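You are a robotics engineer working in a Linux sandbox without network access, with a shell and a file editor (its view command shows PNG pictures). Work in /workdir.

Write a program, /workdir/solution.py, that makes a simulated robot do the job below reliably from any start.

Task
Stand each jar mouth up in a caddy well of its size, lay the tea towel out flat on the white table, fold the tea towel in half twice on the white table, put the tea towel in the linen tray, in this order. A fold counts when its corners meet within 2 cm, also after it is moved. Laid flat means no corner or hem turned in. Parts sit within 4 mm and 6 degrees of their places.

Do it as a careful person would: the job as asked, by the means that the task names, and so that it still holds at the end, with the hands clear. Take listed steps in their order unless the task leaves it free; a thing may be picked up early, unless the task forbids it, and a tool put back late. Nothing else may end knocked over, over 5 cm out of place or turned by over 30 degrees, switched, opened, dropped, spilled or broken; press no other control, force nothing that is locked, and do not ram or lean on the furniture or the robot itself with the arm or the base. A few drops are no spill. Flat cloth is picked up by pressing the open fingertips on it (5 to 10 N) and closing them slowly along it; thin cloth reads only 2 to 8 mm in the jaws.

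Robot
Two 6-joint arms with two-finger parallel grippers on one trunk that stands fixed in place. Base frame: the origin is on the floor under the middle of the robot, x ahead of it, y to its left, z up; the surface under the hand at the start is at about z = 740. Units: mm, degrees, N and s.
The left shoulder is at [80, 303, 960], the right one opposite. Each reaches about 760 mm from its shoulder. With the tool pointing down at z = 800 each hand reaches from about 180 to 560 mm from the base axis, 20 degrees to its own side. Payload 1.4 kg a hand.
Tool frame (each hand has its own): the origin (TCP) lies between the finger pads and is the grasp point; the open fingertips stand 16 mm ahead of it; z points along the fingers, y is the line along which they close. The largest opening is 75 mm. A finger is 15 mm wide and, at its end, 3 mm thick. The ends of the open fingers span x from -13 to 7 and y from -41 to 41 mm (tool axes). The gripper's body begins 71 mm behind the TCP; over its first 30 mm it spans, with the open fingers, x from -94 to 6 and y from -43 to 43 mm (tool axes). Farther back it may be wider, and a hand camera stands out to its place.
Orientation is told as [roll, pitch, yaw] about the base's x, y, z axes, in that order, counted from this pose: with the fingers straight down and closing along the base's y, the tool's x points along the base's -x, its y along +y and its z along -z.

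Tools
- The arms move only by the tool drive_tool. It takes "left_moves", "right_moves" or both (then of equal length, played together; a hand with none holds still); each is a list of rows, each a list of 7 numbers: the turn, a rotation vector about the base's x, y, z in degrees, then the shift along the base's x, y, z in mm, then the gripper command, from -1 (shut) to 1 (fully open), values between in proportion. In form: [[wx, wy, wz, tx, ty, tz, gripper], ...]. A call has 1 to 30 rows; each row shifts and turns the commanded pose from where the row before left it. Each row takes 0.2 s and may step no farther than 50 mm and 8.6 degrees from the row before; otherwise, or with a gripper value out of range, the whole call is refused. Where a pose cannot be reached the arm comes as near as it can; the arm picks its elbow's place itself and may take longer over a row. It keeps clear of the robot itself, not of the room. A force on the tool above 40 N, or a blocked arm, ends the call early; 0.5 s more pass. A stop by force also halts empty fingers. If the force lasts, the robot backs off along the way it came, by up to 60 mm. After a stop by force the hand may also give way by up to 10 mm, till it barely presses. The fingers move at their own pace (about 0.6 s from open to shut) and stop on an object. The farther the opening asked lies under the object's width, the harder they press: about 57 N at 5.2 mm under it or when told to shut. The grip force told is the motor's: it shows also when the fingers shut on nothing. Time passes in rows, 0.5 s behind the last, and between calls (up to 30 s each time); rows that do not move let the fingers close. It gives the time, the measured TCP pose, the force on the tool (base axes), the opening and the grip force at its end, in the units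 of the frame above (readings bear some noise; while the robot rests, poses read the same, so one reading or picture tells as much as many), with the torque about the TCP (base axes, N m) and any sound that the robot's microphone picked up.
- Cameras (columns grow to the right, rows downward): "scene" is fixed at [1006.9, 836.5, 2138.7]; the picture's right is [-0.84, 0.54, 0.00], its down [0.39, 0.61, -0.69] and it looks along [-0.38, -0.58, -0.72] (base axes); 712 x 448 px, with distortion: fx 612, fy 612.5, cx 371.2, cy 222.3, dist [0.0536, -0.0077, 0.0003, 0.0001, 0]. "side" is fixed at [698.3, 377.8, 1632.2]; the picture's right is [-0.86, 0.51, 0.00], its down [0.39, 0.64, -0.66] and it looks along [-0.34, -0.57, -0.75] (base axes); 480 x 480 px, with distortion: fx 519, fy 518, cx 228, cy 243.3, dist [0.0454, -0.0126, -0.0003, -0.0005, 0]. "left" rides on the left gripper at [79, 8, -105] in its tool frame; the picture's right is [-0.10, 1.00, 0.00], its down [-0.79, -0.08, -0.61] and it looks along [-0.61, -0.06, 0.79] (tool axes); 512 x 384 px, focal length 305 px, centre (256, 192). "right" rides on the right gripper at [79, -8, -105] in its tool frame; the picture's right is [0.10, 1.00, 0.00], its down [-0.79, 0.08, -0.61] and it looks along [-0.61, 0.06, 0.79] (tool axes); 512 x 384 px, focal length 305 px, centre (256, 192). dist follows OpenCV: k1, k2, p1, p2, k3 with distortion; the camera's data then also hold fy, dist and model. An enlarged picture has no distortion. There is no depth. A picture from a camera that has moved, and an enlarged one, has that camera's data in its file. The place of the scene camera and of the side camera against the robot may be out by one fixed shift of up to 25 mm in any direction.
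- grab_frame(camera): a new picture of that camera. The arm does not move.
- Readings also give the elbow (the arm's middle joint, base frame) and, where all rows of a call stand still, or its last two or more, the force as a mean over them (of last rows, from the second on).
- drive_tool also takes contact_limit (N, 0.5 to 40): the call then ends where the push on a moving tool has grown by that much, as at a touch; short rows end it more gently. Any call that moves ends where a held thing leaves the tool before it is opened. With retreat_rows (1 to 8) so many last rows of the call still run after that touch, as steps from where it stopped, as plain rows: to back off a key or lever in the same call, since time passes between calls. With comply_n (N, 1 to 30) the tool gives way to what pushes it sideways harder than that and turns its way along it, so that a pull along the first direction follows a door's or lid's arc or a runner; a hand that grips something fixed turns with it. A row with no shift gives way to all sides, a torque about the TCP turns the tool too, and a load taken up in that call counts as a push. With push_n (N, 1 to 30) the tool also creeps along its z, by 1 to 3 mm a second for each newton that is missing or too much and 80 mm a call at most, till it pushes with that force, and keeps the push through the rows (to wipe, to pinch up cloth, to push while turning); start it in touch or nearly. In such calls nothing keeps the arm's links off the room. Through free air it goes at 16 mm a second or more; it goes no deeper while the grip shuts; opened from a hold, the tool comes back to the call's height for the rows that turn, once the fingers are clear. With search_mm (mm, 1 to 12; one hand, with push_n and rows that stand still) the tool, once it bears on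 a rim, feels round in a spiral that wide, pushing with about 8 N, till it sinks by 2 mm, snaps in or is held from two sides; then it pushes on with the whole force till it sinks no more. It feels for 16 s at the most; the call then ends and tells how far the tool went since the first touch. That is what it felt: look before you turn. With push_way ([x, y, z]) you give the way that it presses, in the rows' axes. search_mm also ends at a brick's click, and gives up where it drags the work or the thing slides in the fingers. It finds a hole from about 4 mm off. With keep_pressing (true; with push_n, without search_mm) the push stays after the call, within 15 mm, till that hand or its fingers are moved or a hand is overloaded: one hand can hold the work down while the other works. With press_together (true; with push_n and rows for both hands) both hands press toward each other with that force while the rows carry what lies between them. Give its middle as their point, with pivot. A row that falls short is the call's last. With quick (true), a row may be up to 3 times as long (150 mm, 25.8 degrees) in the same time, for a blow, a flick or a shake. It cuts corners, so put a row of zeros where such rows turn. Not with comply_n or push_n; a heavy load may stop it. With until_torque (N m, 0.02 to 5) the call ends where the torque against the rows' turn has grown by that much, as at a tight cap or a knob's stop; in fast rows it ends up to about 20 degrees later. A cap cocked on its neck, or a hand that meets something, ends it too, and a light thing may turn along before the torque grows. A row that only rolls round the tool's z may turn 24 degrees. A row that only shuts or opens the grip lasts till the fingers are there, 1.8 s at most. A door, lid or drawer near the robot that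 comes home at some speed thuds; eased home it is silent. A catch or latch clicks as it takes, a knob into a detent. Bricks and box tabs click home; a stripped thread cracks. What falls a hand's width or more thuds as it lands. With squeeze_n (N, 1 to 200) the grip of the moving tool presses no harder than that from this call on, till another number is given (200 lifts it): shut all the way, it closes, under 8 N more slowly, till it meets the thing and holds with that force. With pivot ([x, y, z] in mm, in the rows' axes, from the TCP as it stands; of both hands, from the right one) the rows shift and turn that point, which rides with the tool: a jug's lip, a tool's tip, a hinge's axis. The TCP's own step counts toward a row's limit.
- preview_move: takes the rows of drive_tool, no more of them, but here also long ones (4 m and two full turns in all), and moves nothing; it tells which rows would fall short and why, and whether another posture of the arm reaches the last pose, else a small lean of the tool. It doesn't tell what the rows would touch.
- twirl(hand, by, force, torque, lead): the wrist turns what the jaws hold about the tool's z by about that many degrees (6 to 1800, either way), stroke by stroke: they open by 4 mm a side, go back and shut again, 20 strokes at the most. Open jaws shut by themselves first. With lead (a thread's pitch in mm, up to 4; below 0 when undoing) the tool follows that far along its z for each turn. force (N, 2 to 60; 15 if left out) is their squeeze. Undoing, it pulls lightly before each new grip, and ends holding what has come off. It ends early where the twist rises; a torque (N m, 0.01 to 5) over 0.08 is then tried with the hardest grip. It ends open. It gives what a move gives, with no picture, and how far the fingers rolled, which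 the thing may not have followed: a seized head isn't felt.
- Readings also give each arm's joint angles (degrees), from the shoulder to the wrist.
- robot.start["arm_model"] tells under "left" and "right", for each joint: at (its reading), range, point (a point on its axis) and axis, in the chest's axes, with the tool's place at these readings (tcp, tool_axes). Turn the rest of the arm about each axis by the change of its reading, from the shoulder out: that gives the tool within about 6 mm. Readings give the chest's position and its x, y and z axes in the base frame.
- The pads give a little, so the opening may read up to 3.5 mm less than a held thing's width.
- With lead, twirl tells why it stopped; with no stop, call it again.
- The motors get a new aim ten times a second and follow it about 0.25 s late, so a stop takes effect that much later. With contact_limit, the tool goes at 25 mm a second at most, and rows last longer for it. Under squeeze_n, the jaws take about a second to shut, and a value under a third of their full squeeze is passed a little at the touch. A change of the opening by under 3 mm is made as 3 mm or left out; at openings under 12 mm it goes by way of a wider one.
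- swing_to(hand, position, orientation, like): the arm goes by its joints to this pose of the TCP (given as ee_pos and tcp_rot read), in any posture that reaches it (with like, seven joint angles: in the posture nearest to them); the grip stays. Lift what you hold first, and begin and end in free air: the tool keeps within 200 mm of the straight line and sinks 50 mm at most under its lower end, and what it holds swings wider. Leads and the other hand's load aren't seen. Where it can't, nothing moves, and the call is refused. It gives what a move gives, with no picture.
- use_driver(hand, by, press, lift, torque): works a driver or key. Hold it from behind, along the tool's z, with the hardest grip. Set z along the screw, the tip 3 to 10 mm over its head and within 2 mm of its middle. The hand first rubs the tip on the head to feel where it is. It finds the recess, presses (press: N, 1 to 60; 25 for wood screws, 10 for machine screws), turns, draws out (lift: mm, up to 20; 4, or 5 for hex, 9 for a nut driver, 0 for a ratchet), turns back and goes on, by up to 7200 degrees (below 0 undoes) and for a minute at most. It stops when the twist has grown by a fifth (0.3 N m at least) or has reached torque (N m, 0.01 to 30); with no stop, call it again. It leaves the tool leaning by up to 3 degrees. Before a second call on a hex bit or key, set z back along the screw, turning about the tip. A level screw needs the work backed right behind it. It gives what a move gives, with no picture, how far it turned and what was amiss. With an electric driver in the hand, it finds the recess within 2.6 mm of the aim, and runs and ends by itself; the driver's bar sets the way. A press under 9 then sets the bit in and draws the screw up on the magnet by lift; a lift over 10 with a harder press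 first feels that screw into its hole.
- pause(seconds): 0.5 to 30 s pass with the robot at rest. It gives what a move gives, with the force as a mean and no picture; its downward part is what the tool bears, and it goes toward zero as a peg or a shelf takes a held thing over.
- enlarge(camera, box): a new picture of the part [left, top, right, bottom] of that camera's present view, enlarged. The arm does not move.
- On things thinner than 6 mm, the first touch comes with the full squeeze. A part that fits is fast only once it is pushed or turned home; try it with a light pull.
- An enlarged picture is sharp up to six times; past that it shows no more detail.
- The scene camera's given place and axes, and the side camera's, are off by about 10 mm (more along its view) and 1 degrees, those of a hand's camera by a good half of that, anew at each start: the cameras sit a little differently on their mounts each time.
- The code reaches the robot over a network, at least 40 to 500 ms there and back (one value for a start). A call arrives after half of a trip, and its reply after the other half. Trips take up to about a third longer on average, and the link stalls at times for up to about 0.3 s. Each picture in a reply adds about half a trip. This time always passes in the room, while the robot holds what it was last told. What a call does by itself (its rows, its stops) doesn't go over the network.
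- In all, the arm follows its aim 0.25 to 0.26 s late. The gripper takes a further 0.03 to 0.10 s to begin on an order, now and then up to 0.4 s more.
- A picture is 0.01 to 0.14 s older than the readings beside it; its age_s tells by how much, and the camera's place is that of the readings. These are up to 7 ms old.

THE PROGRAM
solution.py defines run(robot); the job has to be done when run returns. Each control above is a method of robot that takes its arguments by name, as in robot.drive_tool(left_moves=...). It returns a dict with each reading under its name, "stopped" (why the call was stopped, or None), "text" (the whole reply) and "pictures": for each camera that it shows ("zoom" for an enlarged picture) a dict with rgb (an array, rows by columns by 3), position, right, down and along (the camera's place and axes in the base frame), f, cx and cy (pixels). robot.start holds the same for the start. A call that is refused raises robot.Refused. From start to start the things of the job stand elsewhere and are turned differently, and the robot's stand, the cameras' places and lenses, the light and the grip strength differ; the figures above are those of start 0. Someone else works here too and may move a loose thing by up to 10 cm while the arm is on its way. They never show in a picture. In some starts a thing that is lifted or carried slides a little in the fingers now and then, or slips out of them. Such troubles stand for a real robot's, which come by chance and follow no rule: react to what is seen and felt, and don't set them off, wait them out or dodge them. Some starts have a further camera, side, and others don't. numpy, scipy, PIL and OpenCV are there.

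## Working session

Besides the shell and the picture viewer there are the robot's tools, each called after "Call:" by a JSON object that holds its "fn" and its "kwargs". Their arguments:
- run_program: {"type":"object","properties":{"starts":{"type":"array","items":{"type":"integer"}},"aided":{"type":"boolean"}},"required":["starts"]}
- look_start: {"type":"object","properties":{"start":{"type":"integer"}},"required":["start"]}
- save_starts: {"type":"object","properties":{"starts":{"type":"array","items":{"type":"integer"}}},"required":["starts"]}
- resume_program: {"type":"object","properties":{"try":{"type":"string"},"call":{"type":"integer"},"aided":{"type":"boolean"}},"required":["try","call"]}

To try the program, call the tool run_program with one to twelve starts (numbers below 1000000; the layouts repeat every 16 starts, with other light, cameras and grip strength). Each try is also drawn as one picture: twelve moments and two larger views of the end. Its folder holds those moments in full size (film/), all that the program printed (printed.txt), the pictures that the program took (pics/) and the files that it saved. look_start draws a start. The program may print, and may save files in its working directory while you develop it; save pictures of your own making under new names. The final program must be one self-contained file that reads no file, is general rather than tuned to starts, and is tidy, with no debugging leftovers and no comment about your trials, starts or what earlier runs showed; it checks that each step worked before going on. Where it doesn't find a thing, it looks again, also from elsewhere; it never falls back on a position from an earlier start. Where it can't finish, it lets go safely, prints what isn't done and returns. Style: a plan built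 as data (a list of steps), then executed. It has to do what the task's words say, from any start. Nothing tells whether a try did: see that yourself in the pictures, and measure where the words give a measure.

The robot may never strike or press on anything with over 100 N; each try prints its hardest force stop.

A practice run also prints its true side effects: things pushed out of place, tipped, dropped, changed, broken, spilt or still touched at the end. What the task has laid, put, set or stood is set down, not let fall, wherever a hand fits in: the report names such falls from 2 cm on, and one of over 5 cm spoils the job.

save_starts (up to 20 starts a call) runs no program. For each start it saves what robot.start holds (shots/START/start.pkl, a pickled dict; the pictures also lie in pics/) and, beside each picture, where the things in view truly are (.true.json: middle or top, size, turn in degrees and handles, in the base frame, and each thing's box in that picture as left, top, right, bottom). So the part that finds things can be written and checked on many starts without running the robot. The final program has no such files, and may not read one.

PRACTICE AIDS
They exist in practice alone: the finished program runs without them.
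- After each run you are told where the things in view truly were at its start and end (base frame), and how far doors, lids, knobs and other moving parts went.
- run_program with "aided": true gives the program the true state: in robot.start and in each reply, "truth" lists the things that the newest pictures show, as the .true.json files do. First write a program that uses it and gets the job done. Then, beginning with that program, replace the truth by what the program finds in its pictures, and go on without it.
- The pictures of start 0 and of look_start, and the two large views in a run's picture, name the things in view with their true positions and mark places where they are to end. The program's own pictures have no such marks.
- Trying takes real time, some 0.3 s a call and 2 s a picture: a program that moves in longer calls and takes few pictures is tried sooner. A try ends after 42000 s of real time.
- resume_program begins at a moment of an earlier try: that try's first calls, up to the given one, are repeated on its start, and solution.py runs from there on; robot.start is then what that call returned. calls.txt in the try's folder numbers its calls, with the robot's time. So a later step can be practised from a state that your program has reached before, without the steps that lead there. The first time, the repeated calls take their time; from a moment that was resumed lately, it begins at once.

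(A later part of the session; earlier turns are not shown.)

```bash
cd /workdir; cat build.py dev/harness.py dev/jr.py dev/tw.py dev/x_towel.py dev/t14.py dev/lg.py dev/t30.py dev/seq.py; ls runs | tr '\n' ' '
```

```text
import glob,sys
s=''.join(open(f).read() for f in sorted(glob.glob('/workdir/src/*.py'))).rstrip()+'\n'
open('/workdir/dev/sol.py','w').write(s)
if len(sys.argv)>1:
    s+='\n\n'+''.join(open('/workdir/dev/'+f+'.py').read() for f in ('harness','jr','tw'))+open('/workdir/dev/'+sys.argv[1]).read()
open('/workdir/solution.py','w').write(s)
compile(s,'solution.py','exec'); print(len(s.split('\n')),'lines')
import sys,os,time,pickle,traceback,resource
np.set_printoptions(precision=2,suppress=True,linewidth=200)
class Spy:
    def __init__(s,robot):
        s.robot=robot; s.start=robot.start; s.Refused=robot.Refused; s.t0=time.time(); s.n=0; s.time=0; s.truth=robot.start.get('truth'); s.known={t['name']:t for t in s.truth or []}
        s.f=open('log.pk','wb'); s.note('start',{},robot.start)
    def note(s,name,k,r):
        r=dict(r); r['pictures']={c:dict(p,rgb=cv2.imencode('.png',p['rgb'],[cv2.IMWRITE_PNG_COMPRESSION,1])[1]) for c,p in r.get('pictures',{}).items()}
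        pickle.dump((name,k,r),s.f); s.f.flush()
    def __getattr__(s,name):
        def call(**k):
            r=getattr(s.robot,name)(**k); s.n+=1; s.time=r.get('time',s.time); s.truth=r.get('truth') or s.truth; s.last=r; s.known.update({t['name']:t for t in s.truth or []})
            s.note(name,k,r); return r
        return call
    def thing(s,n): return [t for t in s.truth or [] if n in t['name']]
def say(*a):
    print('[%d %.0fs r%.0f c%.0f]'%(SPY.n,SPY.time,time.time()-SPY.t0,time.process_time()),*a,flush=True)
def startno(): return int(os.getcwd().split('start')[-1].split('_')[0])
def trace(name,show=lambda r,*a,**k:r,owner=None):
    f=getattr(owner,name) if owner else globals()[name]
    def g(*a,**k):
        try: r=f(*a,**k)
        except Trouble as e: say(name,'TROUBLE',e); raise
        t=show(r,*a,**k)
        if t is not ...: say(name,t)
        return r
    if owner: setattr(owner,name,g)
    else: globals()[name]=g
real_run=globals().get('run')
def run(robot):
    global SPY
    SPY=Spy(robot); sys.stdout=open('out.txt','w')
    try: experiment(SPY)
    except Exception: print(traceback.format_exc())
    say('END maxrss',resource.getrusage(resource.RUSAGE_SELF).ru_maxrss//1024)
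def dump(obj,name):
    import types
    m=types.ModuleType('sol'); sys.modules['sol']=m
    for k,v in list(globals().items()):
        if isinstance(v,type) and v.__module__ in('<run_path>','__main__','sol'): v.__module__='sol'; setattr(m,k,v)
    pickle.dump(obj,open(name,'wb'))
def save(st,name):
    r=st.rig.robot; st.rig.robot=None; t=st.__dict__.pop('last_towel',None); dump((st,SPY.known),name+'.pk'); st.rig.robot=r; st.last_towel=t; say('SAVED',name,'after call',SPY.n)
def truth_map(st,robot):
    tt=[t for t in robot.known.values() if t['name']=='white table'][0]; T=Landmark.table([*tt['top'][:2],tt['yaw']*DEG])
    return lambda p: st.room.table.to_room(T.to_own(np.array(p,float)))
def jar_truth(robot,st,m):
    f=truth_map(st,robot); js=robot.thing('washed'); c=robot.known['jar caddy']
    if not js: return None
    t=min(js,key=lambda t:norm(f(t['centre'])-m.arm.pose[0])); C=Landmark.caddy([*c['centre'][:2],(c['yaw']+90)*DEG])
    return ((C.to_own(np.array(t['centre']))-[WELL_PLACES[m.plan.well or 0],0,m.kind.height/2+774])@C.axes.T).round(),t['tilt'],c['centre'][:2],c['yaw']
def trace_jars(robot,st):
    trace('measure_jar',lambda r,v,k,f,*a:((r[0]-f).round(1),round(float(r[2]),2)) if norm(r[0]-f)>4 or r[2]<.36 else ...)
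    trace('measure_caddy',lambda r,*a:(r[0][:3].round(1),round(float(r[1]),2)))
    trace('next_transfer',lambda t,p:(t.jar.kind.name,t.jar.foot,t.well,t.arm.name,np.array([t.lean,t.pick_yaw,t.place_yaw])/DEG,round(t.merit,1)),JarPlanner)
    for n in('enter','seat'): trace(n,lambda r,m,*a:(r,(m.foot-m.mouth).round(),jar_truth(robot,st,m)),JarMove)
    trace('run',lambda r,m:jar_truth(robot,st,m),JarMove)
    trace('check_grip',lambda r,m:'SLID' if r else ...,JarMove)
    trace('look_for_jars',lambda r,st:[(j.kind.name,j.foot.round(),j.well) for j in st.room.jars])
    trace('resync',lambda r,*a:'',Rig)
def towel_truth(st,robot):
    t=robot.known['tea towel']; f=truth_map(st,robot)
    return np.array([f(c) for c in t['own_corners']])
def draw_towel(st,tw,name,true=None,haul=None):
    g=Grid(tw.middle,280,1.25); im=np.dstack([g.merge(tw.views,CLOTH_Z,lambda c:c[...,k]) for k in (2,1,0)])
    im=np.ascontiguousarray(np.clip(im*1.1,0,255).astype(np.uint8)); P=lambda p:tuple(g.to_cells(p).round().astype(int).tolist())
    for p in tw.outline: cv2.circle(im,P(p),0,(0,255,255),1)
    for a,b,al in tw.hems():
        cv2.line(im,P(a),P(b),(0,200,0) if al>.4 else (0,0,255),1); cv2.putText(im,'%.0f %.2f'%(norm(b-a),al),P((a+b)/2-left_of(unit(b-a))*25-[40,0,0]),0,.45,(0,0,0),1)
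    if true is not None:
        for k,c in enumerate(true): cv2.circle(im,P(c),3,(255,0,255),-1); cv2.putText(im,'%d:%.0f'%(k,c[2]-740),P(c),0,.45,(255,0,255),1)
    if haul:
        for p in haul.pulls: u=p.arm.pose[1][:,1]*haul.kind.opening/2; s=p.track[0]+haul.kind.lead*heading(p.outward[0]); cv2.line(im,P(s-u),P(s+u),(0,100,255),3); cv2.line(im,P(p.track[0]),P(p.track[-1]),(0,100,255),1)
    cv2.imwrite(name,im)
def show_haul(h):
    return 'c%.1f gap%.0f '%(h.cost,min(h.mutual_gap,999))+' '.join('%s %s>%s'%(p.arm.name[0],p.track[0,:2].astype(int),p.track[-1,:2].astype(int)) for p in h.pulls)
def trace_see(robot,st):
    def seen(tw,*a,**k):
        c=towel_truth(st,robot); tw.tag='t%03d'%robot.n; draw_towel(st,tw,tw.tag+'.png',c); q=tw.corners(); st.last_towel=tw
        return tw.tag,'area %.2f seen %.2f'%(tw.area/TOWEL_AREA,tw.share_seen),'sides',norm(np.roll(q,-1,0)-q).round(),'true',norm(np.roll(c,-1,0)-c).round(),(c[:,2]-740).round(),'err',norm(q[:,None,:2]-c[:,:2]).min(0).round(),robot.known['tea towel'].get('lies_open')
    trace('see_towel',seen)
def restore(robot,path):
    import types
    m=types.ModuleType('sol'); sys.modules['sol']=m; m.__dict__.update({k:v for k,v in globals().items() if isinstance(v,type)})
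    st,known=pickle.load(open(path,'rb')); st.rig.robot=robot; robot.known={**known,**robot.known}; return st
def film_hauls(robot,st,name='hauls.png'):
    """hand pictures after pinch, carry, release of each haul; also saves the state"""
    rows=[]
    def shots(h): return [cv2.resize(st.look(st.cameras[a.name]).rgb[0:280,86:426,::-1],(262,216)) if a in h.paths else np.zeros((216,262,3),np.uint8) for a in st.arms]
    def out():
        cv2.imwrite(name,np.vstack([np.hstack(r+[0*r[0]]*(6-len(r))) for r in rows]))
    def pinched(r,h):
        rows.append(shots(h)); out(); draw_towel(st,st.last_towel,st.last_towel.tag+'h.png',towel_truth(st,robot),h); return show_haul(h),[(p.arm.width,p.arm.grip_force,(p.arm.tip-p.track[0]).round()) for p in h.pulls]
    def carried(r,h):
        rows[-1]+=shots(h); out(); return [(p.arm.width,(p.arm.tip-p.track[-1]).round()) for p in h.pulls],towel_truth(st,robot).round().astype(int).tolist()
    def released(r,h):
        rows[-1]+=shots(h); out(); return towel_truth(st,robot).round().astype(int).tolist(),robot.known['tea towel'].get('lies_open')
    trace('pinch',pinched,Haul); trace('carry',carried,Haul); trace('release',released,Haul)
    trace('follow',lambda r,rig,paths,*a,**k:[(a.name[0],(a.tip-a.tip_at(p[-1])).round(1),float(a.force[2])) for a,p in paths.items()] if k.get('press') else ...,Rig)
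    trace('send',lambda r,rig,aims,op=None:... if op is None else [(a.name[0],a.width,a.grip_force) for a in aims],Rig)
    trace('advance',lambda r,h,a,b,**k:(round(h.span(b)),round(norm(st.arms[0].tip-st.arms[1].tip)),[x.width for x in st.arms]) if len(h.paths)>1 and a==b else ...,Haul)
def slow_film(robot,st,h,name,cam='scene'):
    """runs a haul point by point with a picture from a fixed camera at each"""
    pts=np.vstack([p.track for p in h.pulls]+[st.last_towel.outline]); ims=[]
    def shot():
        v=st.look(st.cameras[cam],surroundings(pts,25)); a=list(h.paths)[0]; w=st.look(st.cameras[a.name])
        im=np.zeros((640,400,3),np.uint8); k=min(400/v.rgb.shape[1],340/v.rgb.shape[0]); x=cv2.resize(v.rgb,None,fx=k,fy=k,interpolation=cv2.INTER_AREA); im[:x.shape[0],:x.shape[1]]=x[:340,:400]; im[340:]=cv2.resize(w.rgb,(400,300))
        ims.append(im[...,::-1]); r=ims+[0*im]*(-len(ims)%4); cv2.imwrite(name,np.vstack([np.hstack(r[i:i+4]) for i in range(0,len(r),4)])); say('   ',a.tip.round(),towel_truth(st,robot).round().astype(int).tolist())
    h.approach(); h.pinch(); n=len(h.pulls[0].track); last=SUBSTEPS+1
    for k in ([2,3,4,5,6,7] if n==7 else [2,3,5,8,9,11]):
        h.advance(last+1,k*SUBSTEPS); last=k*SUBSTEPS; shot()
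    h.rig.set_jaws(dict.fromkeys(h.paths,h.kind.opening)); shot(); h.release(); shot()
def towel_part(robot,st):
    trace_towel(robot,st); held=np.zeros((0,3)); tw=see_towel(st)
    for k in range(5):
        if lies_flat(tw): say('FLAT'); break
        try:
            h=next_spread(st,tw,held); h.run(); held=np.array([at_height(p.track[-1],TABLE_Z) for p in h.pulls])
        except Trouble as e: say('TROUBLE',e); st.let_go(); held=np.zeros((0,3))
        tw=see_towel(st); save(st,tw.tag)
    else: return
    h=best_haul(st,folds(st,tw.corners(),range(4),2)) or best_haul(st,folds(st,tw.corners(),range(4),1)); h.run()
    tw=see_towel(st,tw.points[::60]); save(st,tw.tag); q=tw.corners(); s=norm(np.roll(q,-1,0)-q)
    h=best_haul(st,folds(st,q,np.argsort(s)[:2],1)); h.run()
    tw=see_towel(st,tw.points[::60]); save(st,tw.tag)
def experiment(robot):
    st=Station(robot); trace('run',lambda r,m:jar_truth(robot,st,m),JarMove); trace('resync',lambda r,*a:'',Rig)
    survey(st); save(st,'survey'); stand_jars(st); save(st,'jars')
    towel_part(robot,st)
from lg import *
from sol import *
import truth,time,types
def fake_station(s):
    r=types.SimpleNamespace(start=pickle.load(open(f'/workdir/shots/{s}/start.pkl','rb')))
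    st=Station(r); T={t['name']:t for t in truth.things(s)}
    tt=T.get('white table',dict(top=[323,-373,740],yaw=45)); st.room.table=Landmark.table([*tt['top'][:2],tt['yaw']*DEG])
    c=T['jar caddy']; st.room.caddy=Landmark.caddy([*c['centre'][:2],(c['yaw']+90)*DEG])
    c=T.get('linen tray') or T['tray']; st.room.tray=Landmark.tray([*(c.get('centre') or c['top'])[:2],(c['yaw']+90)*DEG])
    st.room.jars=[Jar(JAR_KINDS[t['size'][1]>50],at_height(t['centre'],740)) for t in truth.things(s) if 'washed' in t['name']]
    return st
def sim(st):
    o=[]
    while any(j.well is None for j in st.room.jars) and len(o)<7:
        try: x=JarPlanner(st).next_transfer()
        except Trouble as e: return o+[(-99,str(e))]
        o.append((x.merit,'%s%s>%s %s l%.0f y%.0f/%.0f m%.0f |'%(x.jar.kind.name[0],x.jar.foot[:2].astype(int),x.well,x.arm.name[0],x.lean/DEG,x.pick_yaw/DEG,x.place_yaw/DEG,x.merit))); x.jar.foot=x.goal; x.jar.well=x.well
    return o
if __name__=='__main__':
  rng=np.random.default_rng(0)
  for s in (2,3,4,7,9,10,12,13,15):
    st=fake_station(s); t=time.time(); o=sim(st)
    print(s,'%.1fs'%(time.time()-t),*[x[1] for x in o])
    ms=[]
    while len(ms)<6:
        st=fake_station(s); j=st.room.jars[rng.integers(4)]; j.foot+=rng.uniform(40,100)*heading(rng.uniform(0,7))
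        if st.room.table.outside(j.foot)>-40 or st.room.free_space(j.foot+10*UP,[j])<j.kind.radius+10: continue
        p=j.foot[:2].copy(); o=sim(st); ms.append('%d:%.0f'%(len(o),min(o)[0])+(str(p.round()) if min(o)[0]<0 else ''))
    print('    ',*ms)
import pickle,cv2,numpy as np,glob,sys
sys.path.insert(0,'/workdir/dev')
np.set_printoptions(precision=2,suppress=True,linewidth=200)
def load(run,decode=True):
    out=[]
    with open(f'/workdir/runs/{run}/log.pk','rb') as f:
        while True:
            try: n,k,r=pickle.load(f)
            except EOFError: break
            if decode:
                for p in r['pictures'].values(): p['rgb']=cv2.imdecode(p['rgb'],1)
            out.append((n,k,r))
    return out
def state(run):
    import sol
    S=pickle.load(open(f'/workdir/runs/{run}/state.pk','rb'))
    for vs in S[1:]:
        for v in vs:
            if not hasattr(v,'filled'): v.filled=(v.rgb.max(2)>0).astype(np.uint8) if not v.camera.arm else np.ones(v.rgb.shape[:2],np.uint8)
            v.refresh()
    return S
def to_mine(st,n):
    """rigid map truth->my frame from the caddy"""
    import truth,sol
    c=truth.things(n%16)[0]; T=sol.Landmark.caddy([*c['centre'][:2],np.radians(c['yaw']+90)])
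    a=sol.bearing(st.room.caddy.middle)-sol.bearing(T.middle); R=sol.turn_about(2,a); d=st.room.caddy.middle-R@T.middle
    return lambda p:R@np.array(p,float)+d, a
ALL=[0,1,2,3,4,5,6,8,10,11,13,15]
def logviews(run,st):
    """all pictures of a run as Views under st's calibration"""
    import sol
    out={}
    for i,(n,k,r) in enumerate(load(run)):
        if 'left_ee_pos' in r:
            for a in st.arms:
                old=a.read; a.take(r); a.sense=np.where(abs(a.read-old)>0.002,np.sign(a.read-old),a.sense)
        if n in('grab_frame','enlarge'): out[i]=sol.View(st.cameras[k['camera']],list(r['pictures'].values())[0],st.arms); out[i].truth=r.get('truth')
    return out
from lg import *
from sol import *
import types
from scipy.ndimage import gaussian_filter1d as g1
exec(open('dev/jr.py').read()); exec(open('dev/tw.py').read())
st,known=pickle.load(open('runs/014_start9/t064.pk','rb')); V=logviews('014_start9',st); vs=[V[k] for k in V if 58<k<=64]
tw=Towel(st.room,vs); q=tw.corners()
offs=np.arange(-6,17,2.)
for s in range(4):
    a,b=q[s],q[(s+1)%4]; n=-left_of(unit(b-a)); P=np.linspace(a,b,160)[10:-10,None]+offs[:,None]*n+2*UP
    for v in vs:
        px=v.project(P); ok=(sample(v.unhidden(),px,0)>.9).all(1)
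        if ok.sum()<15: continue
        L=sample(v.rgb.astype(np.float32),px)[ok][...,0]; L=L-g1(L,8,axis=0)
        print(s,v.camera.name[:2],(100*(L*L[:,:1]).sum(0)/(L[:,0]**2).sum()).round().astype(int),L[:,0].std().round())
v=vs[2]
for s in (0,1):
    a,b,c,d=np.roll(q,-s,0); u=unit(b-a); t=np.arange(-20,norm(b-a)+20,.5); P=(np.linspace(a,d,60)[5:-5,None]+t[:,None]*u)+2*UP
    R=np.median(sample(v.rgb[...,0].astype(np.float32),v.project(P[20:30])),0); m=(np.percentile(R,20)+np.percentile(R,85))/2; x=t[1:][np.diff(R>m)!=0]; print(x,np.diff(x))
import sys,glob,os,cv2,numpy as np
sys.path.insert(0,'/workdir/dev'); from mont import mont
run=sys.argv[1]; cols=int(sys.argv[2]); ims=[]
for s in sys.argv[3:]:
    fs=sorted(glob.glob(f'/workdir/runs/{run}_start{s}/t???.png')); row=[]
    for f in fs:
        h=f[:-4]+'h.png'; im=cv2.imread(h if os.path.exists(h) else f); cv2.putText(im,f's{s} '+f[-8:-4],(4,20),0,.7,(0,0,200),2); row.append(im)
    ims+=row+[np.zeros((449,449,3),np.uint8)]*(-len(row)%cols)
mont(ims,cols,'/workdir/view/a.png',1560//cols)
002_start2 003_start10 003_start2 003_start5 003_start8 004_start10 004_start2 004_start8 005_start10 005_start2 005_start8 006_start0 006_start1 006_start10 006_start11 006_start13 006_start15 006_start2 006_start3 006_start4 006_start5 006_start6 006_start8 007_start12 007_start13 007_start14 007_start2 007_start7 007_start9 008_start11 008_start12 008_start13 008_start14 008_start2 008_start7 009_start0 009_start1 009_start10 009_start11 009_start15 009_start2 009_start3 009_start4 009_start5 009_start6 009_start8 009_start9 010_start0 010_start1 010_start11 010_start12 010_start2 010_start5 010_start6 010_start7 010_start8 010_start9 011_start9 012_start9 013_start9 014_start9 015_start9 016_start9 017_start9 018_start9 
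```

```bash
cd /workdir; cat runs/010_start5/out.txt | tail -20; cat runs/010_start5/calls.txt | cut -c1-150 | tail -24; cat dev/fake.py
```

```text
  File "solution.py", line 2338, in run
    try: experiment(SPY)
         ~~~~~~~~~~^^^^^
  File "solution.py", line 2415, in experiment
    survey(st); save(st,'survey'); stand_jars(st); save(st,'jars')
    ~~~~~~^^^^
  File "solution.py", line 1512, in survey
    views = calibrate_on_table(station, calibrate_on_caddy(station))
                                        ~~~~~~~~~~~~~~~~~~^^^^^^^^^
  File "solution.py", line 1425, in calibrate_on_caddy
    views += calibrate_arm(station, arm)
             ~~~~~~~~~~~~~^^^^^^^^^^^^^^
  File "solution.py", line 1406, in calibrate_arm
    station.visit(arm, sorted(postures[lowest > min(0.45, 0.75 * lowest.max())][:60], key=worth, reverse=True))
    ~~~~~~~~~~~~~^^^^^^^^^^^^^^^^^^^^^^^^^^^^^^^^^^^^^^^^^^^^^^^^^^^^^^^^^^^^^^^^^^^^^^^^^^^^^^^^^^^^^^^^^^^^^^
  File "solution.py", line 1285, in visit
    raise Trouble(f"the {arm.name} arm has no clear way")
<run_path>.Trouble: the right arm has no clear way

[22 52s r175 c4] END maxrss 169
1 2.4 s drive_tool
2 2.5 s grab_frame
3 6.2 s drive_tool
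4 10.6 s drive_tool
5 10.8 s grab_frame
6 14.6 s drive_tool
7 14.9 s grab_frame
8 20.9 s drive_tool
9 21.1 s grab_frame
10 24.3 s drive_tool
11 24.5 s grab_frame
12 29.1 s drive_tool
13 29.3 s grab_frame
14 34.8 s drive_tool
15 35.0 s grab_frame
16 41.2 s drive_tool
17 46.3 s drive_tool
18 46.5 s grab_frame
19 46.8 s enlarge
20 51.8 s drive_tool
21 52.0 s grab_frame
22 52.3 s enlarge
"""Smoke test: a kinematic stand-in robot that draws only the caddy."""
import sys,os,runpy,pickle,numpy as np,cv2
sys.path.insert(0,'/workdir/dev'); import sol,truth,t14
from scipy.spatial.transform import Rotation
class R:
    class Refused(Exception): pass
    def __init__(s,n):
        s.start=pickle.load(open(f'/workdir/shots/{n}/start.pkl','rb')); s.start['truth']=truth.things(n); s.r={k:v for k,v in s.start.items() if k!='pictures'}
        s.arms={h:sol.Arm(h,s.r) for h in('left','right')}; s.pose={h:a.forward(a.read) for h,a in s.arms.items()}
        if len(sys.argv)>2: s.pose={a.name:a.forward(a.aim) for a in pickle.load(open('/workdir/'+sys.argv[2],'rb'))[0].arms}
        s.room=t14.fake_station(n).room; s.r['text']=''
        c=s.start['truth'][0]; s.cad=sol.Landmark.caddy([*c['centre'][:2],np.radians(c['yaw']+90)])
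    def drive_tool(s,**k):
        for h in s.arms:
            p,R_=s.pose[h]
            for row in k.get(h+'_moves',[]):
                assert np.linalg.norm(row[:3])<=8.6 and np.linalg.norm(row[3:6])<=50,row
                p=p+row[3:6]; R_=sol.from_rotvec(np.radians(row[:3]))@R_; s.r[h+'_width']=(row[6]+1)*37.5; s.r['time']+=.2
            s.r[h+'_width']=max(s.r[h+'_width'],2)
            for j in s.room.jars:
                if abs(s.r[h+'_width']-(2*j.kind.radius-14))<.1: s.r[h+'_width']=2*j.kind.radius-1
            s.pose[h]=p,R_; s.r[h+'_ee_pos']=p; s.r[h+'_tcp_rot']=Rotation.from_matrix(R_@np.diag([-1,1,-1])).as_euler('xyz',degrees=True)
        return dict(s.r)
    def enlarge(s,camera,box=None):
        P=dict(s.start['pictures'][camera]); H,W=P['rgb'].shape[:2]; P.pop('dist',0)
        if camera in s.arms:
            p,R_=s.pose[camera]; a,b=sol.CAMERA_MOUNT[camera]; P['position']=p+R_@a; P['right'],P['down'],P['along']=(R_@b).T
        if box:
            z=min(W/(box[2]-box[0]),H/(box[3]-box[1])); P['f']*=z; P['cx']=W/2+(P['cx']-(box[0]+box[2])/2)*z; P['cy']=H/2+(P['cy']-(box[1]+box[3])/2)*z
        im=np.full((H,W,3),120,np.uint8)
        def poly(X,c):
            d=(X-P['position'])@np.array([P['right'],P['down'],P['along']]).T
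            if d[:,2].min()>10: cv2.fillPoly(im,[((d[:,:2]/d[:,2:]*P['f']+[P['cx']-.5,P['cy']-.5])*16).astype(np.int32)],c,cv2.LINE_AA,4)
        def line(X,c,w):
            d=(X-P['position'])@np.array([P['right'],P['down'],P['along']]).T
            if d[:,2].min()>10: cv2.polylines(im,[((d[:,:2]/d[:,2:]*P['f']+[P['cx']-.5,P['cy']-.5])*16).astype(np.int32)],True,c,max(1,int(w*P['f']/d[:,2].mean())),cv2.LINE_AA,4)
        for u in np.linspace(-465,465,7)[:-1]:
            for v in np.linspace(-290,290,5)[:-1]: poly(s.room.table.to_room(np.array([[u,v,740],[u+155,v,740],[u+155,v+145,740],[u,v+145,740]])),(210,210,210))
        line(s.room.tray.corners-[0,0,10],(60,60,60),12)
        TW=sol.Landmark([*s.room.table.middle[:2],.1],np.array([150.,190]),741,[]); poly(TW.corners,(80,105,140))
        for u in np.arange(-150,170,48):
            line(TW.to_room(np.array([[u*.8,-190,741],[u*.8,190,741.]])),(200,200,200),6); line(TW.to_room(np.array([[-150,u,741],[150,u,741.]])),(200,200,200),6)
        poly(s.cad.corners,(210,160,90))
        for j in s.room.jars:
            for z,r in j.kind.rings: line(j.foot+sol.at_height(r*sol.heading(np.arange(0,6.28,.2)),z),(90,90,90),.7)
        for X in s.cad.outlines[0].points.reshape(4,-1,3): poly(s.cad.to_room(X),(90,70,40))
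        P['rgb']=im; return {'pictures':{('zoom' if box else camera):P},'stopped':None}
    grab_frame=enlarge
    def swing_to(s,**k): return dict(s.r)
    pause=swing_to
os.makedirs('/tmp/fake_start'+sys.argv[1],exist_ok=True); os.chdir('/tmp/fake_start'+sys.argv[1])
G=runpy.run_path('/workdir/solution.py'); G['FRICTION_LAG'][:]=1e-6; G['FRICTION_PER_LOAD'][:]=0; G['SAG_PER_LOAD'][:]=0; G['GEAR_PLAY'][:]=0; g=G['run'].__globals__; mj=g['measure_jar']; g['measure_jar']=lambda v,k,f,a,*sp:(mj(v,k,f,a,*sp) and f,a,.5); mc=g['measure_caddy']; g['measure_caddy']=lambda *a:(mc(*a)[0],.5); G['run'](R(int(sys.argv[1])))
```

```bash
cd /workdir; cat > dev/replay.py <<'E'
from lg import *
class Replay:
    class Refused(Exception): pass
    def __init__(s,run): s.L=load(run); s.start=s.L[0][2]; s.n=0
    def __getattr__(s,name):
        def call(**k):
            s.n+=1; n,kk,r=s.L[s.n]; assert n==name,(s.n,n,name); return r
        return call
E
cat > /tmp/d.py <<'E'
import sys; sys.path.insert(0,'/workdir/dev')
from replay import *
from sol import *
for run in('010_start5','010_start6'):
    st=Station(Replay(run)); ov=Station.visit
    def v(s,arm,P):
        s.last=(arm,P); return ov(s,arm,P)
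    Station.visit=v
    try: survey(st)
    except Trouble as e:
        arm,P=st.last; print(e,len(P),arm.joints/DEG,arm.offset/DEG,st.room.caddy.place); print('now',st.clearance(arm,arm.joints),arm.slack(arm.joints)/DEG)
        for g in P[:6]:
            path=np.linspace(arm.joints,g,12); print(g/DEG,st.clearance(arm,path).round())
            c,r=arm.balls(path,75); print('   rad',(SAFE_RADIUS-norm((c-arm.base)[...,:2])-r).min(-1).round(),'own',arm.own_gap(c,r).round(),'h',(c[...,2]-r-SAFE_HEIGHT).min(-1).round())
    Station.visit=ov
E
python3 build.py x_r3.py; python3 /tmp/d.py
```

```text
2489 lines
the right arm has no clear way 60 [ 63.07  -0.89  92.9   51.57 -15.38  91.88] [-2.02  0.28 -0.2   1.11  1.71 -0.78] [456.21 244.45  -0.06]
now 35.71817476098731 21.336913542260305
[ 71.45 -33.73  92.48  78.24  30.54 -74.48] [ 36.  11.   7.  27.  62.  89.  96.  93.  92.  94.  98. 105.]
   rad [ 43.  65.  90. 108. 127. 150. 174. 192. 206. 222. 229. 238.] own [266. 253. 238. 201. 166. 140. 130. 136. 158. 183. 182. 184.] h [175. 174. 174. 173. 172. 171. 169. 167. 165. 162. 160. 157.]
[ 70.62 -32.3   97.48  74.03  25.68 -85.44] [36. 11.  9. 32. 69. 88. 98. 94. 92. 92. 94. 97.]
   rad [ 43.  65.  89. 105. 124. 146. 167. 177. 190. 203. 208. 216.] own [266. 252. 235. 193. 157. 133. 125. 136. 162. 177. 177. 172.] h [175. 174. 174. 173. 172. 171. 169. 168. 166. 163. 161. 158.]
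[81.09 14.11 70.26 78.95 32.67 25.55] [36. 26. 18. 11.  5.  1.  0.  2.  8. 16. 25. 32.]
   rad [43. 45. 48. 52. 52. 50. 49. 48. 47. 45. 42. 38.] own [266. 267. 263. 260. 257. 256. 244. 231. 218. 207. 199. 194.] h [175. 175. 175. 174. 174. 174. 174. 173. 173. 173. 172. 171.]
[79.25 13.15 72.3  65.02 25.19 -4.99] [36. 24. 16. 11. 10. 14. 22. 33. 32. 32. 33. 31.]
   rad [43. 43. 45. 47. 42. 38. 35. 33. 32. 32. 33. 31.] own [266. 268. 267. 267. 255. 239. 225. 214. 205. 201. 202. 208.] h [175. 175. 175. 174. 174. 174. 174. 174. 173. 173. 172. 172.]
[ 64.44 -29.16 124.36  42.41  19.   -84.87] [ 36.  15.  15.  36.  69. 105. 102. 105. 113. 112. 110. 109.]
   rad [ 43.  61.  80.  91. 105. 121. 135. 139. 144. 152. 150. 150.] own [266. 251. 229. 184. 145. 116. 102. 105. 122. 147. 157. 156.] h [175. 174. 174. 173. 173. 172. 170. 169. 167. 165. 163. 161.]
[ 61.03 -30.97  88.09  82.29  30.17 -14.44] [ 36.  20.  13.  17.  32.  55.  84. 116. 119. 117. 115. 113.]
   rad [ 43.  62.  82. 104. 123. 141. 160. 181. 203. 226. 251. 270.] own [266. 256. 243. 232. 212. 185. 161. 142. 131. 128. 135. 150.] h [175. 174. 174. 173. 172. 171. 170. 168. 166. 164. 162. 160.]
the right arm has no clear way 60 [ 61.74  -4.48 106.45  51.84  -3.92  88.57] [ 1.34 -0.2  -0.68 -1.84  0.97 -2.8 ] [447.49 352.13  -2.64]
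now 33.58813781436302 22.630523333839086
[ 82.25 -47.16 112.83  53.23  33.13 -71.54] [34. 10. 13. 36. 70. 81. 75. 72. 74. 80. 90. 94.]
   rad [ 87. 104. 116. 129. 146. 164. 185. 206. 212. 218. 225. 236.] own [207. 196. 186. 150. 118.  96.  86.  92. 111. 139. 162. 165.] h [141. 151. 163. 170. 168. 166. 162. 159. 155. 151. 146. 141.]
[ 84.87 -36.08 120.78  33.36  32.54 -97.62] [34. 11. 16. 43. 78. 77. 66. 57. 50. 46. 44. 45.]
   rad [ 87. 100. 104. 113. 124. 138. 150. 154. 150. 150. 152. 156.] own [207. 198. 178. 140. 111.  96. 100. 119. 149. 183. 195. 192.] h [141. 143. 149. 160. 171. 169. 167. 165. 163. 160. 157. 154.]
[ 76.16  -6.27 123.22   8.14  31.5  -95.87] [34. 20. 25. 46. 78. 80. 82. 73. 67. 56. 46. 38.]
   rad [87. 88. 81. 78. 78. 80. 82. 73. 67. 56. 46. 38.] own [207. 205. 188. 156. 134. 125. 131. 149. 174. 203. 211. 208.] h [141. 131. 125. 124. 127. 128. 124. 124. 129. 140. 154. 160.]
[ 76.78 -33.73  92.48  78.24  30.54 -74.48] [34. 13. 17. 41. 76. 91. 86. 81. 79. 80. 85. 93.]
   rad [ 87. 104. 112. 125. 141. 160. 182. 196. 208. 223. 230. 238.] own [207. 197. 189. 156. 128. 111. 109. 123. 151. 174. 178. 184.] h [141. 152. 166. 172. 171. 170. 168. 166. 164. 162. 159. 157.]
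[ 81.15 -19.64  90.23  77.92  24.3  -65.73] [34. 12. 11. 28. 57. 78. 79. 69. 59. 51. 45. 41.]
   rad [ 87. 100. 104. 111. 121. 134. 150. 160. 164. 170. 179. 190.] own [207. 198. 192. 165. 138. 120. 114. 123. 144. 175. 184. 190.] h [141. 147. 156. 167. 173. 173. 172. 171. 171. 170. 169. 168.]
[ 79.33 -11.49 100.94  45.1   31.13 -54.7 ] [34. 17. 14. 24. 44. 68. 78. 69. 60. 51. 43. 35.]
   rad [ 87.  93.  90.  90.  91.  94.  98. 104. 107. 104. 102. 101.] own [207. 204. 204. 179. 156. 138. 129. 130. 141. 161. 187. 217.] h [141. 142. 145. 151. 161. 174. 173. 173. 173. 173. 173. 172.]
```

```bash
cd /workdir; cat > /tmp/d.py <<'E'
import sys; sys.path.insert(0,'/workdir/dev')
from lg import *
for run in('010_start7','010_start11','009_start15','009_start3','009_start11'):
    L=load(run,False); print(run); held={'left':None,'right':None}
    for i,(n,k,r) in enumerate(L):
        if 'left_width' not in r: continue
        for h in held:
            w,f=r[h+'_width'],r[h+'_grip_force']; p=np.array(r[h+'_ee_pos'])
            if f>20 and w>35:
                if held[h] is None: held[h]=[r['time'],p,0,i]
                held[h][2]+=np.linalg.norm(p-held[h][1]); held[h][1]=p; last=r['time']
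            elif held[h] is not None:
                print('  ',h,'calls',held[h][3],i,'held %.0f..%.0f s'%(last-held[h][0],r['time']-held[h][0]),'path %.0f+%.0f'%(held[h][2],np.linalg.norm(p-held[h][1])),'w',w,r['stopped'],[ (kk,v) for kk,v in r.items() if 'sound' in kk]); held[h]=None
E
python3 /tmp/d.py | cut -c1-200; for s in 7 11; do grep -v "^ " runs/010_start$s/out.txt | dev/c.sh | head -20 | cut -c1-200; done
```

```text
010_start7
   left calls 55 76 held 32..34 s path 638+1 w 73.4 None []
   left calls 85 87 held 0..2 s path 0+45 w 27.7 stopped in row 7 (left hand): the held thing left the tool; the commanded pose is now the measured one []
   left calls 108 111 held 2..4 s path 43+42 w 27.7 stopped in row 6 (left hand): the held thing left the tool; the commanded pose is now the measured one []
   left calls 168 184 held 26..27 s path 332+0 w 60.5 None []
010_start11
   left calls 65 84 held 28..29 s path 344+0 w 74.2 None []
   left calls 109 128 held 29..30 s path 505+4 w 59.9 None []
   left calls 140 158 held 29..31 s path 493+4 w 59.7 None []
   left calls 170 189 held 29..30 s path 349+0 w 73.7 None []
009_start15
   left calls 56 73 held 27..29 s path 352+1 w 59.8 None []
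   left calls 81 98 held 28..30 s path 506+1 w 73.6 None []
   left calls 108 112 held 4..7 s path 50+141 w 41.6 stopped in row 12 (left hand): the held thing left the tool; the commanded pose is now the measured one []
   left calls 148 150 held 0..4 s path 0+85 w 33.6 None []
009_start3
   left calls 56 75 held 28..30 s path 415+1 w 74.4 None []
   left calls 88 107 held 28..29 s path 366+2 w 59.9 None []
   left calls 116 134 held 26..28 s path 323+2 w 59.6 None []
   left calls 144 162 held 27..28 s path 431+4 w 74.4 None []
009_start11
   left calls 65 83 held 27..28 s path 341+0 w 74.2 None []
   left calls 94 115 held 31..32 s path 458+0 w 59.9 None []
   left calls 126 144 held 29..30 s path 493+1 w 59.7 None []
   left calls 154 175 held 32..33 s path 386+7 w 73.7 None []
[78 150s] run [ -0 -0 -24] 0 [360.0 378.0] -69.0
[88 163s] resync 
[88 163s] run TROUBLE a move fell short: stopped in row 7 left hand: the held thing left the tool; the commanded pose is now the measured one
[112 205s] resync 
[112 205s] run TROUBLE a move fell short: stopped in row 6 left hand: the held thing left the tool; the commanded pose is now the measured one
[129 239s] run TROUBLE a small jar is not where it should be
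[150 291s] run TROUBLE a small jar is not where it should be
[186 356s] run [ -1 -1 -24] 0 [359.0 379.0] -70.0
[189 363s] run TROUBLE a small jar is not where it should be
[202 395s] run TROUBLE a small jar is not where it should be
[215 421s] run TROUBLE a small jar is not where it should be
Traceback most recent call last:
sol.Trouble: not all jars are in their wells: a small jar is not where it should be

[215 421s] END maxrss 191
[86 149s] run [ 0 -0 -24] 0 [423.0 716.0] -102.0
[88 153s] run TROUBLE a small jar is not where it should be
[130 226s] run [ -0 -1 -24] 0 [422.0 715.0] -102.0
[160 272s] run [ -0 -1 -24] 0 [422.0 714.0] -102.0
[191 317s] run [ -0 -0 -24] 0 [422.0 713.0] -102.0
[197 326s] see_towel t197 area 0.22 seen 1.00 sides [183 118 359 154] true [166 141 186 139] [ 1 30 56 2] err [79 48 84 35] 0.25
[204 344s] pinch c1.2 gap999 l [479 343]>[632 396] [1.9 [-3 2 -3]]
[208 358s] carry [1.9 [-1 0 -1]]
[216 371s] see_towel t216 area 0.38 seen 1.00 sides [230 279 137 267] true [202 147 161 183] [1 6 3 1] err [50 67 87 53] 0.43
[223 395s] pinch c1.2 gap999 l [485 153]>[632 396] [2.2 [-3 -1 -3]]
[226 408s] carry [1.9 [-0 -2 1]]
[234 422s] see_towel t234 area 0.33 seen 1.00 sides [192 209 249 171] true [158 134 69 88] [ 6 15 2 22] err [ 76 108 74 9] 0.38
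[241 441s] pinch c1.2 gap999 l [435 235]>[632 396] [2.2 [-3 -1 -3]]
[245 455s] carry [2.2 [-2 1 -1]]
[253 470s] see_towel t253 area 0.39 seen 1.00 sides [114 391 192 271] true [188 52 292 229] [21 3 5 24] err [103 43 70 68] 0.44
[260 495s] pinch c1.2 gap999 l [459 117]>[632 396] [5.1 [ 0 2 -3]]
[264 509s] carry [2.2 [-1 0 -1]]
[272 520s] see_towel t272 area 0.34 seen 1.00 sides [127 335 112 341] true [236 154 301 92] [ 1 22 1 1] err [ 31 130 46 48] 0.4
[279 542s] pinch c1.3 gap999 l [361 237]>[632 396] [1.1 [-2 2 -1]]
[281 546s] resync 
```

```bash
cd /workdir; cat > /tmp/d.py <<'E'
import sys; sys.path.insert(0,'/workdir/dev')
from lg import *
from mont import mont
L=load('010_start7'); ims=[]
for i,(n,k,r) in enumerate(L):
    if 80<i<130:
        js=[(t['centre'],t.get('tilt')) for t in r.get('truth') or [] if 'washed' in t['name'] and t['size'][1]<50]
        if i in(86,87,88,89,90,109,110,111,112,113,114,115,120): print(i,n,r.get('time'),r.get('left_ee_pos'),r.get('left_width'),js)
        if r['pictures'] and i>105: ims.append(list(r['pictures'].values())[0]['rgb'][...,::-1].copy()); cv2.putText(ims[-1],str(i),(5,25),0,1,(0,0,255),2)
mont(ims[:6],3,'/workdir/view/a.png',384)
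print(L[87][2]['text'][:600])
E
python3 /tmp/d.py | cut -c1-200
```

```text
86 grab_frame None None None [([442.0, 229.0, 773.0], 0), ([265.0, 150.0, 773.0], 0)]
87 drive_tool 162.5 [258.5, 144.6, 831.1] 27.7 [([442.0, 229.0, 773.0], 0), ([268.0, 153.0, 775.0], 8)]
88 swing_to 163.3 [258.3, 144.9, 830.8] 27.7 [([442.0, 229.0, 773.0], 0), ([264.0, 153.0, 773.0], 0)]
89 drive_tool 164.5 [258.4, 145.0, 830.7] 45.7 [([442.0, 229.0, 773.0], 0), ([264.0, 153.0, 773.0], 0)]
90 drive_tool 166.5 [257.8, 147.2, 888.4] 45.7 [([442.0, 229.0, 773.0], 0), ([264.0, 153.0, 773.0], 0)]
109 grab_frame None None None [([442.0, 229.0, 773.0], 0), ([264.0, 154.0, 773.0], 0)]
110 drive_tool 202.2 [257.5, 147.9, 831.9] 40.3 [([442.0, 229.0, 773.0], 0), ([264.0, 153.0, 815.0], 0)]
111 drive_tool 203.8 [260.2, 190.2, 834.1] 27.7 [([442.0, 229.0, 773.0], 0), ([277.0, 225.0, 761.0], 90)]
112 swing_to 204.6 [260.1, 189.8, 833.4] 27.7 [([442.0, 229.0, 773.0], 0), ([277.0, 225.0, 761.0], 90)]
113 drive_tool 206.1 [260.1, 189.7, 833.5] 45.7 [([442.0, 229.0, 773.0], 0), ([277.0, 225.0, 761.0], 90)]
114 drive_tool 208.1 [259.1, 190.5, 889.7] 45.7 [([442.0, 229.0, 773.0], 0), ([277.0, 225.0, 761.0], 90)]
115 drive_tool 212.2 [275.7, 181.5, 980.2] 74.5 [([442.0, 229.0, 773.0], 0), ([277.0, 225.0, 761.0], 90)]
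120 grab_frame None None None [([442.0, 229.0, 773.0], 0), ([277.0, 225.0, 761.0], 90)]
time: 162.5
left_ee_pos: [258.5, 144.6, 831.1]
left_tcp_rot: [-0.1, 18.9, -37.4]
left_ft_force: [0.8, -0.5, -1.9]
left_torque: [-0.06, 0.01, -0.03]
left_width: 27.7
left_grip_force: 0.1
left_joint angles: [37.8, 32.2, 0.0, 105.0, 61.7, 89.8, 0.4]
left_elbow: [187.2, 201.0, 1182.9]
right_ee_pos: [144.7, -424.5, 1035.9]
right_tcp_rot: [1.1, -22.3, -56.4]
right_ft_force: [-0.1, 1.1, 0.1]
right_torque: [-0.04, 0.01, -0.01]
right_width: 74.9
right_grip_force: 0.0
right_joint angles: [-57.1, -35.1, 0.0, 115.8, 77.1, 88.6, -0.6]
right_elbow: [-12.0, -189.0, 1176.0]
left joints allow a turn about the 
```

View /workdir/view/a.png

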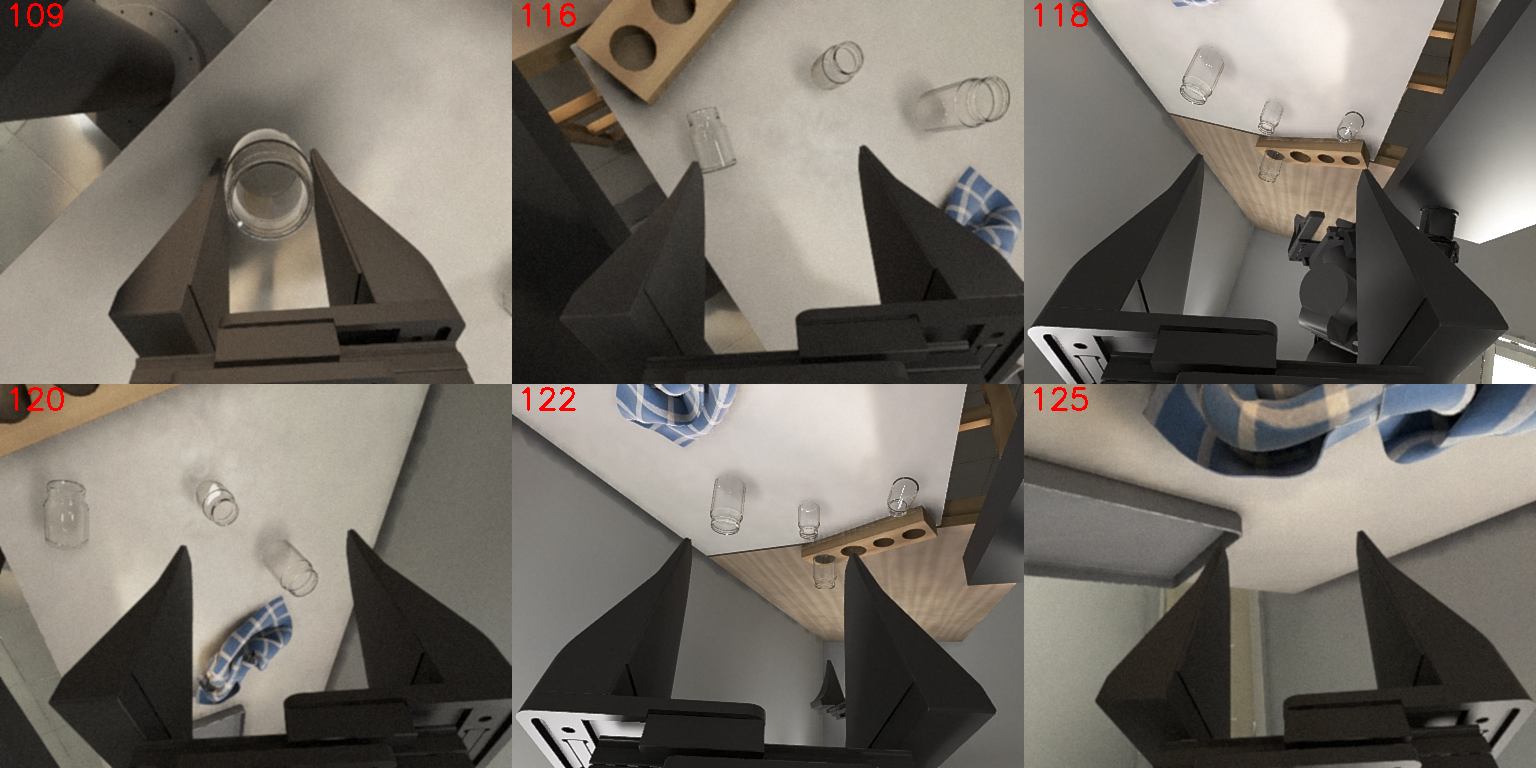

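```bash
cd /workdir; ls runs/010_start7 | head -20; cat runs/010_start7/printed.txt | head; cat > /tmp/d.py <<'E'
import sys; sys.path.insert(0,'/workdir/dev')
from lg import *
L=load('009_start15',False)
for i,(n,k,r) in enumerate(L):
    js=[(t['centre'],t.get('tilt')) for t in r.get('truth') or [] if 'washed' in t['name']]
    if i in(108,110,111,112,113,120,148,149,150,151): print(i,n,r.get('time'),r.get('left_ee_pos'),r.get('left_width'),js)
print([t for t in L[120][2]['truth'] if 'washed' in t['name'] or 'caddy' in t['name']])
print([(i,n) for i,(n,k,r) in enumerate(L) if r['pictures'] and i>110])
E
python3 /tmp/d.py | cut -c1-1200
```

```text
calls.txt
film
film.png
log.pk
out.txt
pics
printed.txt
solution.py
survey.pk
108 drive_tool 203.7 [561.0, 175.9, 806.3] 55.0 [([355.0, 301.0, 783.0], 0), ([216.0, 122.0, 773.0], 0), ([560.0, 179.0, 787.0], 0), ([241.0, 395.0, 797.0], 0)]
110 drive_tool 206.2 [555.1, 178.1, 843.2] 55.0 [([355.0, 301.0, 783.0], 0), ([216.0, 122.0, 773.0], 0), ([553.0, 181.0, 824.0], 2), ([241.0, 395.0, 797.0], 0)]
111 drive_tool 207.2 [561.4, 175.6, 854.1] 55.0 [([355.0, 301.0, 783.0], 0), ([216.0, 122.0, 773.0], 0), ([560.0, 179.0, 835.0], 0), ([241.0, 395.0, 797.0], 0)]
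112 drive_tool 210.7 [438.2, 243.8, 850.4] 41.6 [([355.0, 301.0, 783.0], 0), ([216.0, 122.0, 773.0], 0), ([449.0, 235.0, 793.0], 39), ([240.0, 395.0, 797.0], 0)]
113 swing_to 211.5 [438.1, 243.4, 850.3] 41.6 [([355.0, 301.0, 783.0], 0), ([216.0, 122.0, 773.0], 0), ([449.0, 235.0, 793.0], 39), ([240.0, 395.0, 797.0], 0)]
120 drive_tool 228.6 [410.9, 237.8, 906.9] 74.8 [([355.0, 301.0, 783.0], 0), ([216.0, 122.0, 773.0], 0), ([449.0, 235.0, 793.0], 39), ([240.0, 395.0, 797.0], 0)]
148 drive_tool 285.6 [216.7, 124.8, 787.9] 40.8 [([355.0, 301.0, 783.0], 0), ([217.0, 125.0, 773.0], 0), ([449.0, 235.0, 793.0], 39), ([240.0, 395.0, 797.0], 0)]
149 grab_frame None None None [([355.0, 301.0, 783.0], 0), ([217.0, 125.0, 773.0], 0), ([449.0, 235.0, 793.0], 39), ([240.0, 395.0, 797.0], 0)]
150 drive_tool 289.2 [220.3, 124.7, 873.0] 33.6 [([355.0, 301.0, 783.0], 0), ([220.0, 124.0, 835.0], 1), ([449.0, 235.0, 793.0], 39), ([240.0, 395.0, 797.0], 0)]
151 drive_tool 290.2 [215.3, 123.0, 877.9] 33.6 [([355.0, 301.0, 783.0], 0), ([216.0, 123.0, 840.0], 1), ([449.0, 235.0, 793.0], 39), ([240.0, 395.0, 797.0], 0)]
[{'name': 'jar caddy', 'centre': [318.0, 332.0, 757.0], 'size': [80.0, 286.0, 34.0], 'yaw': 51.0, 'tilt': 0, 'foot_top_z': [740.0, 774.0]}, {'name': 'small washed jar', 'centre': [355.0, 301.0, 783.0], 'size': [42.0, 42.0, 66.0], 'yaw': -110.0, 'tilt': 0, 'foot_top_z': [750.0, 816.0]}, {'name': 'small washed jar', 'centre': [216.0, 122.0, 773.0], 'size': [42.0, 42.0, 66.0], 'yaw': 5.0, 'tilt': 0, 'foot_top_z': [740.0, 806.0]}, {'name': 'large washed jar', 'centre': [449.0, 235.0, 793.0], 'size': [56.0, 56.0, 94.0], 'yaw': 66.0, 'tilt': 39, 'foot_top_z': [735.0, 850.0]}, {'name': 'large washed jar', 'centre': [240.0, 395.0, 797.0], 'size': [56.0, 56.0, 94.0], 'yaw': -169.0, 'tilt':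 0, 'foot_top_z': [750.0, 844.0]}]
[(117, 'grab_frame'), (119, 'grab_frame'), (121, 'grab_frame'), (123, 'grab_frame'), (125, 'grab_frame'), (127, 'grab_frame'), (129, 'grab_frame'), (131, 'grab_frame'), (133, 'grab_frame'), (135, 'grab_frame'), (137, 'grab_frame'), (139, 'grab_frame'), (142, 'grab_frame'), (145, 'grab_frame'), (149, 'grab_frame'), (156, 'grab_frame'), (158, 'grab_frame'), (160, 'grab_frame'), (162, 'grab_frame'), (164, 'grab_frame'), (166, 'grab_frame'), (168, 'grab_frame'), (170, 'grab_frame'), (172, 'grab_frame'), (174, 'grab_frame'), (176, 'grab_frame'), (178, 'grab_frame'), (181, 'grab_frame'), (185, 'grab_frame'), (187, 'grab_frame'), (189, 'grab_frame'), (191, 'grab_frame'), (193, 'grab_frame'), (195, 'grab_frame'), (197, 'grab_frame'), (199, 'grab_frame'), (201, 'grab_frame'), (203, 'grab_frame'), (205, 'grab_frame'), (207, 'grab_frame'), (211, 'grab_frame'), (215, 'grab_frame'), (217, 'grab_frame'), (219, 'grab_frame'), (221, 'grab_frame')]
```

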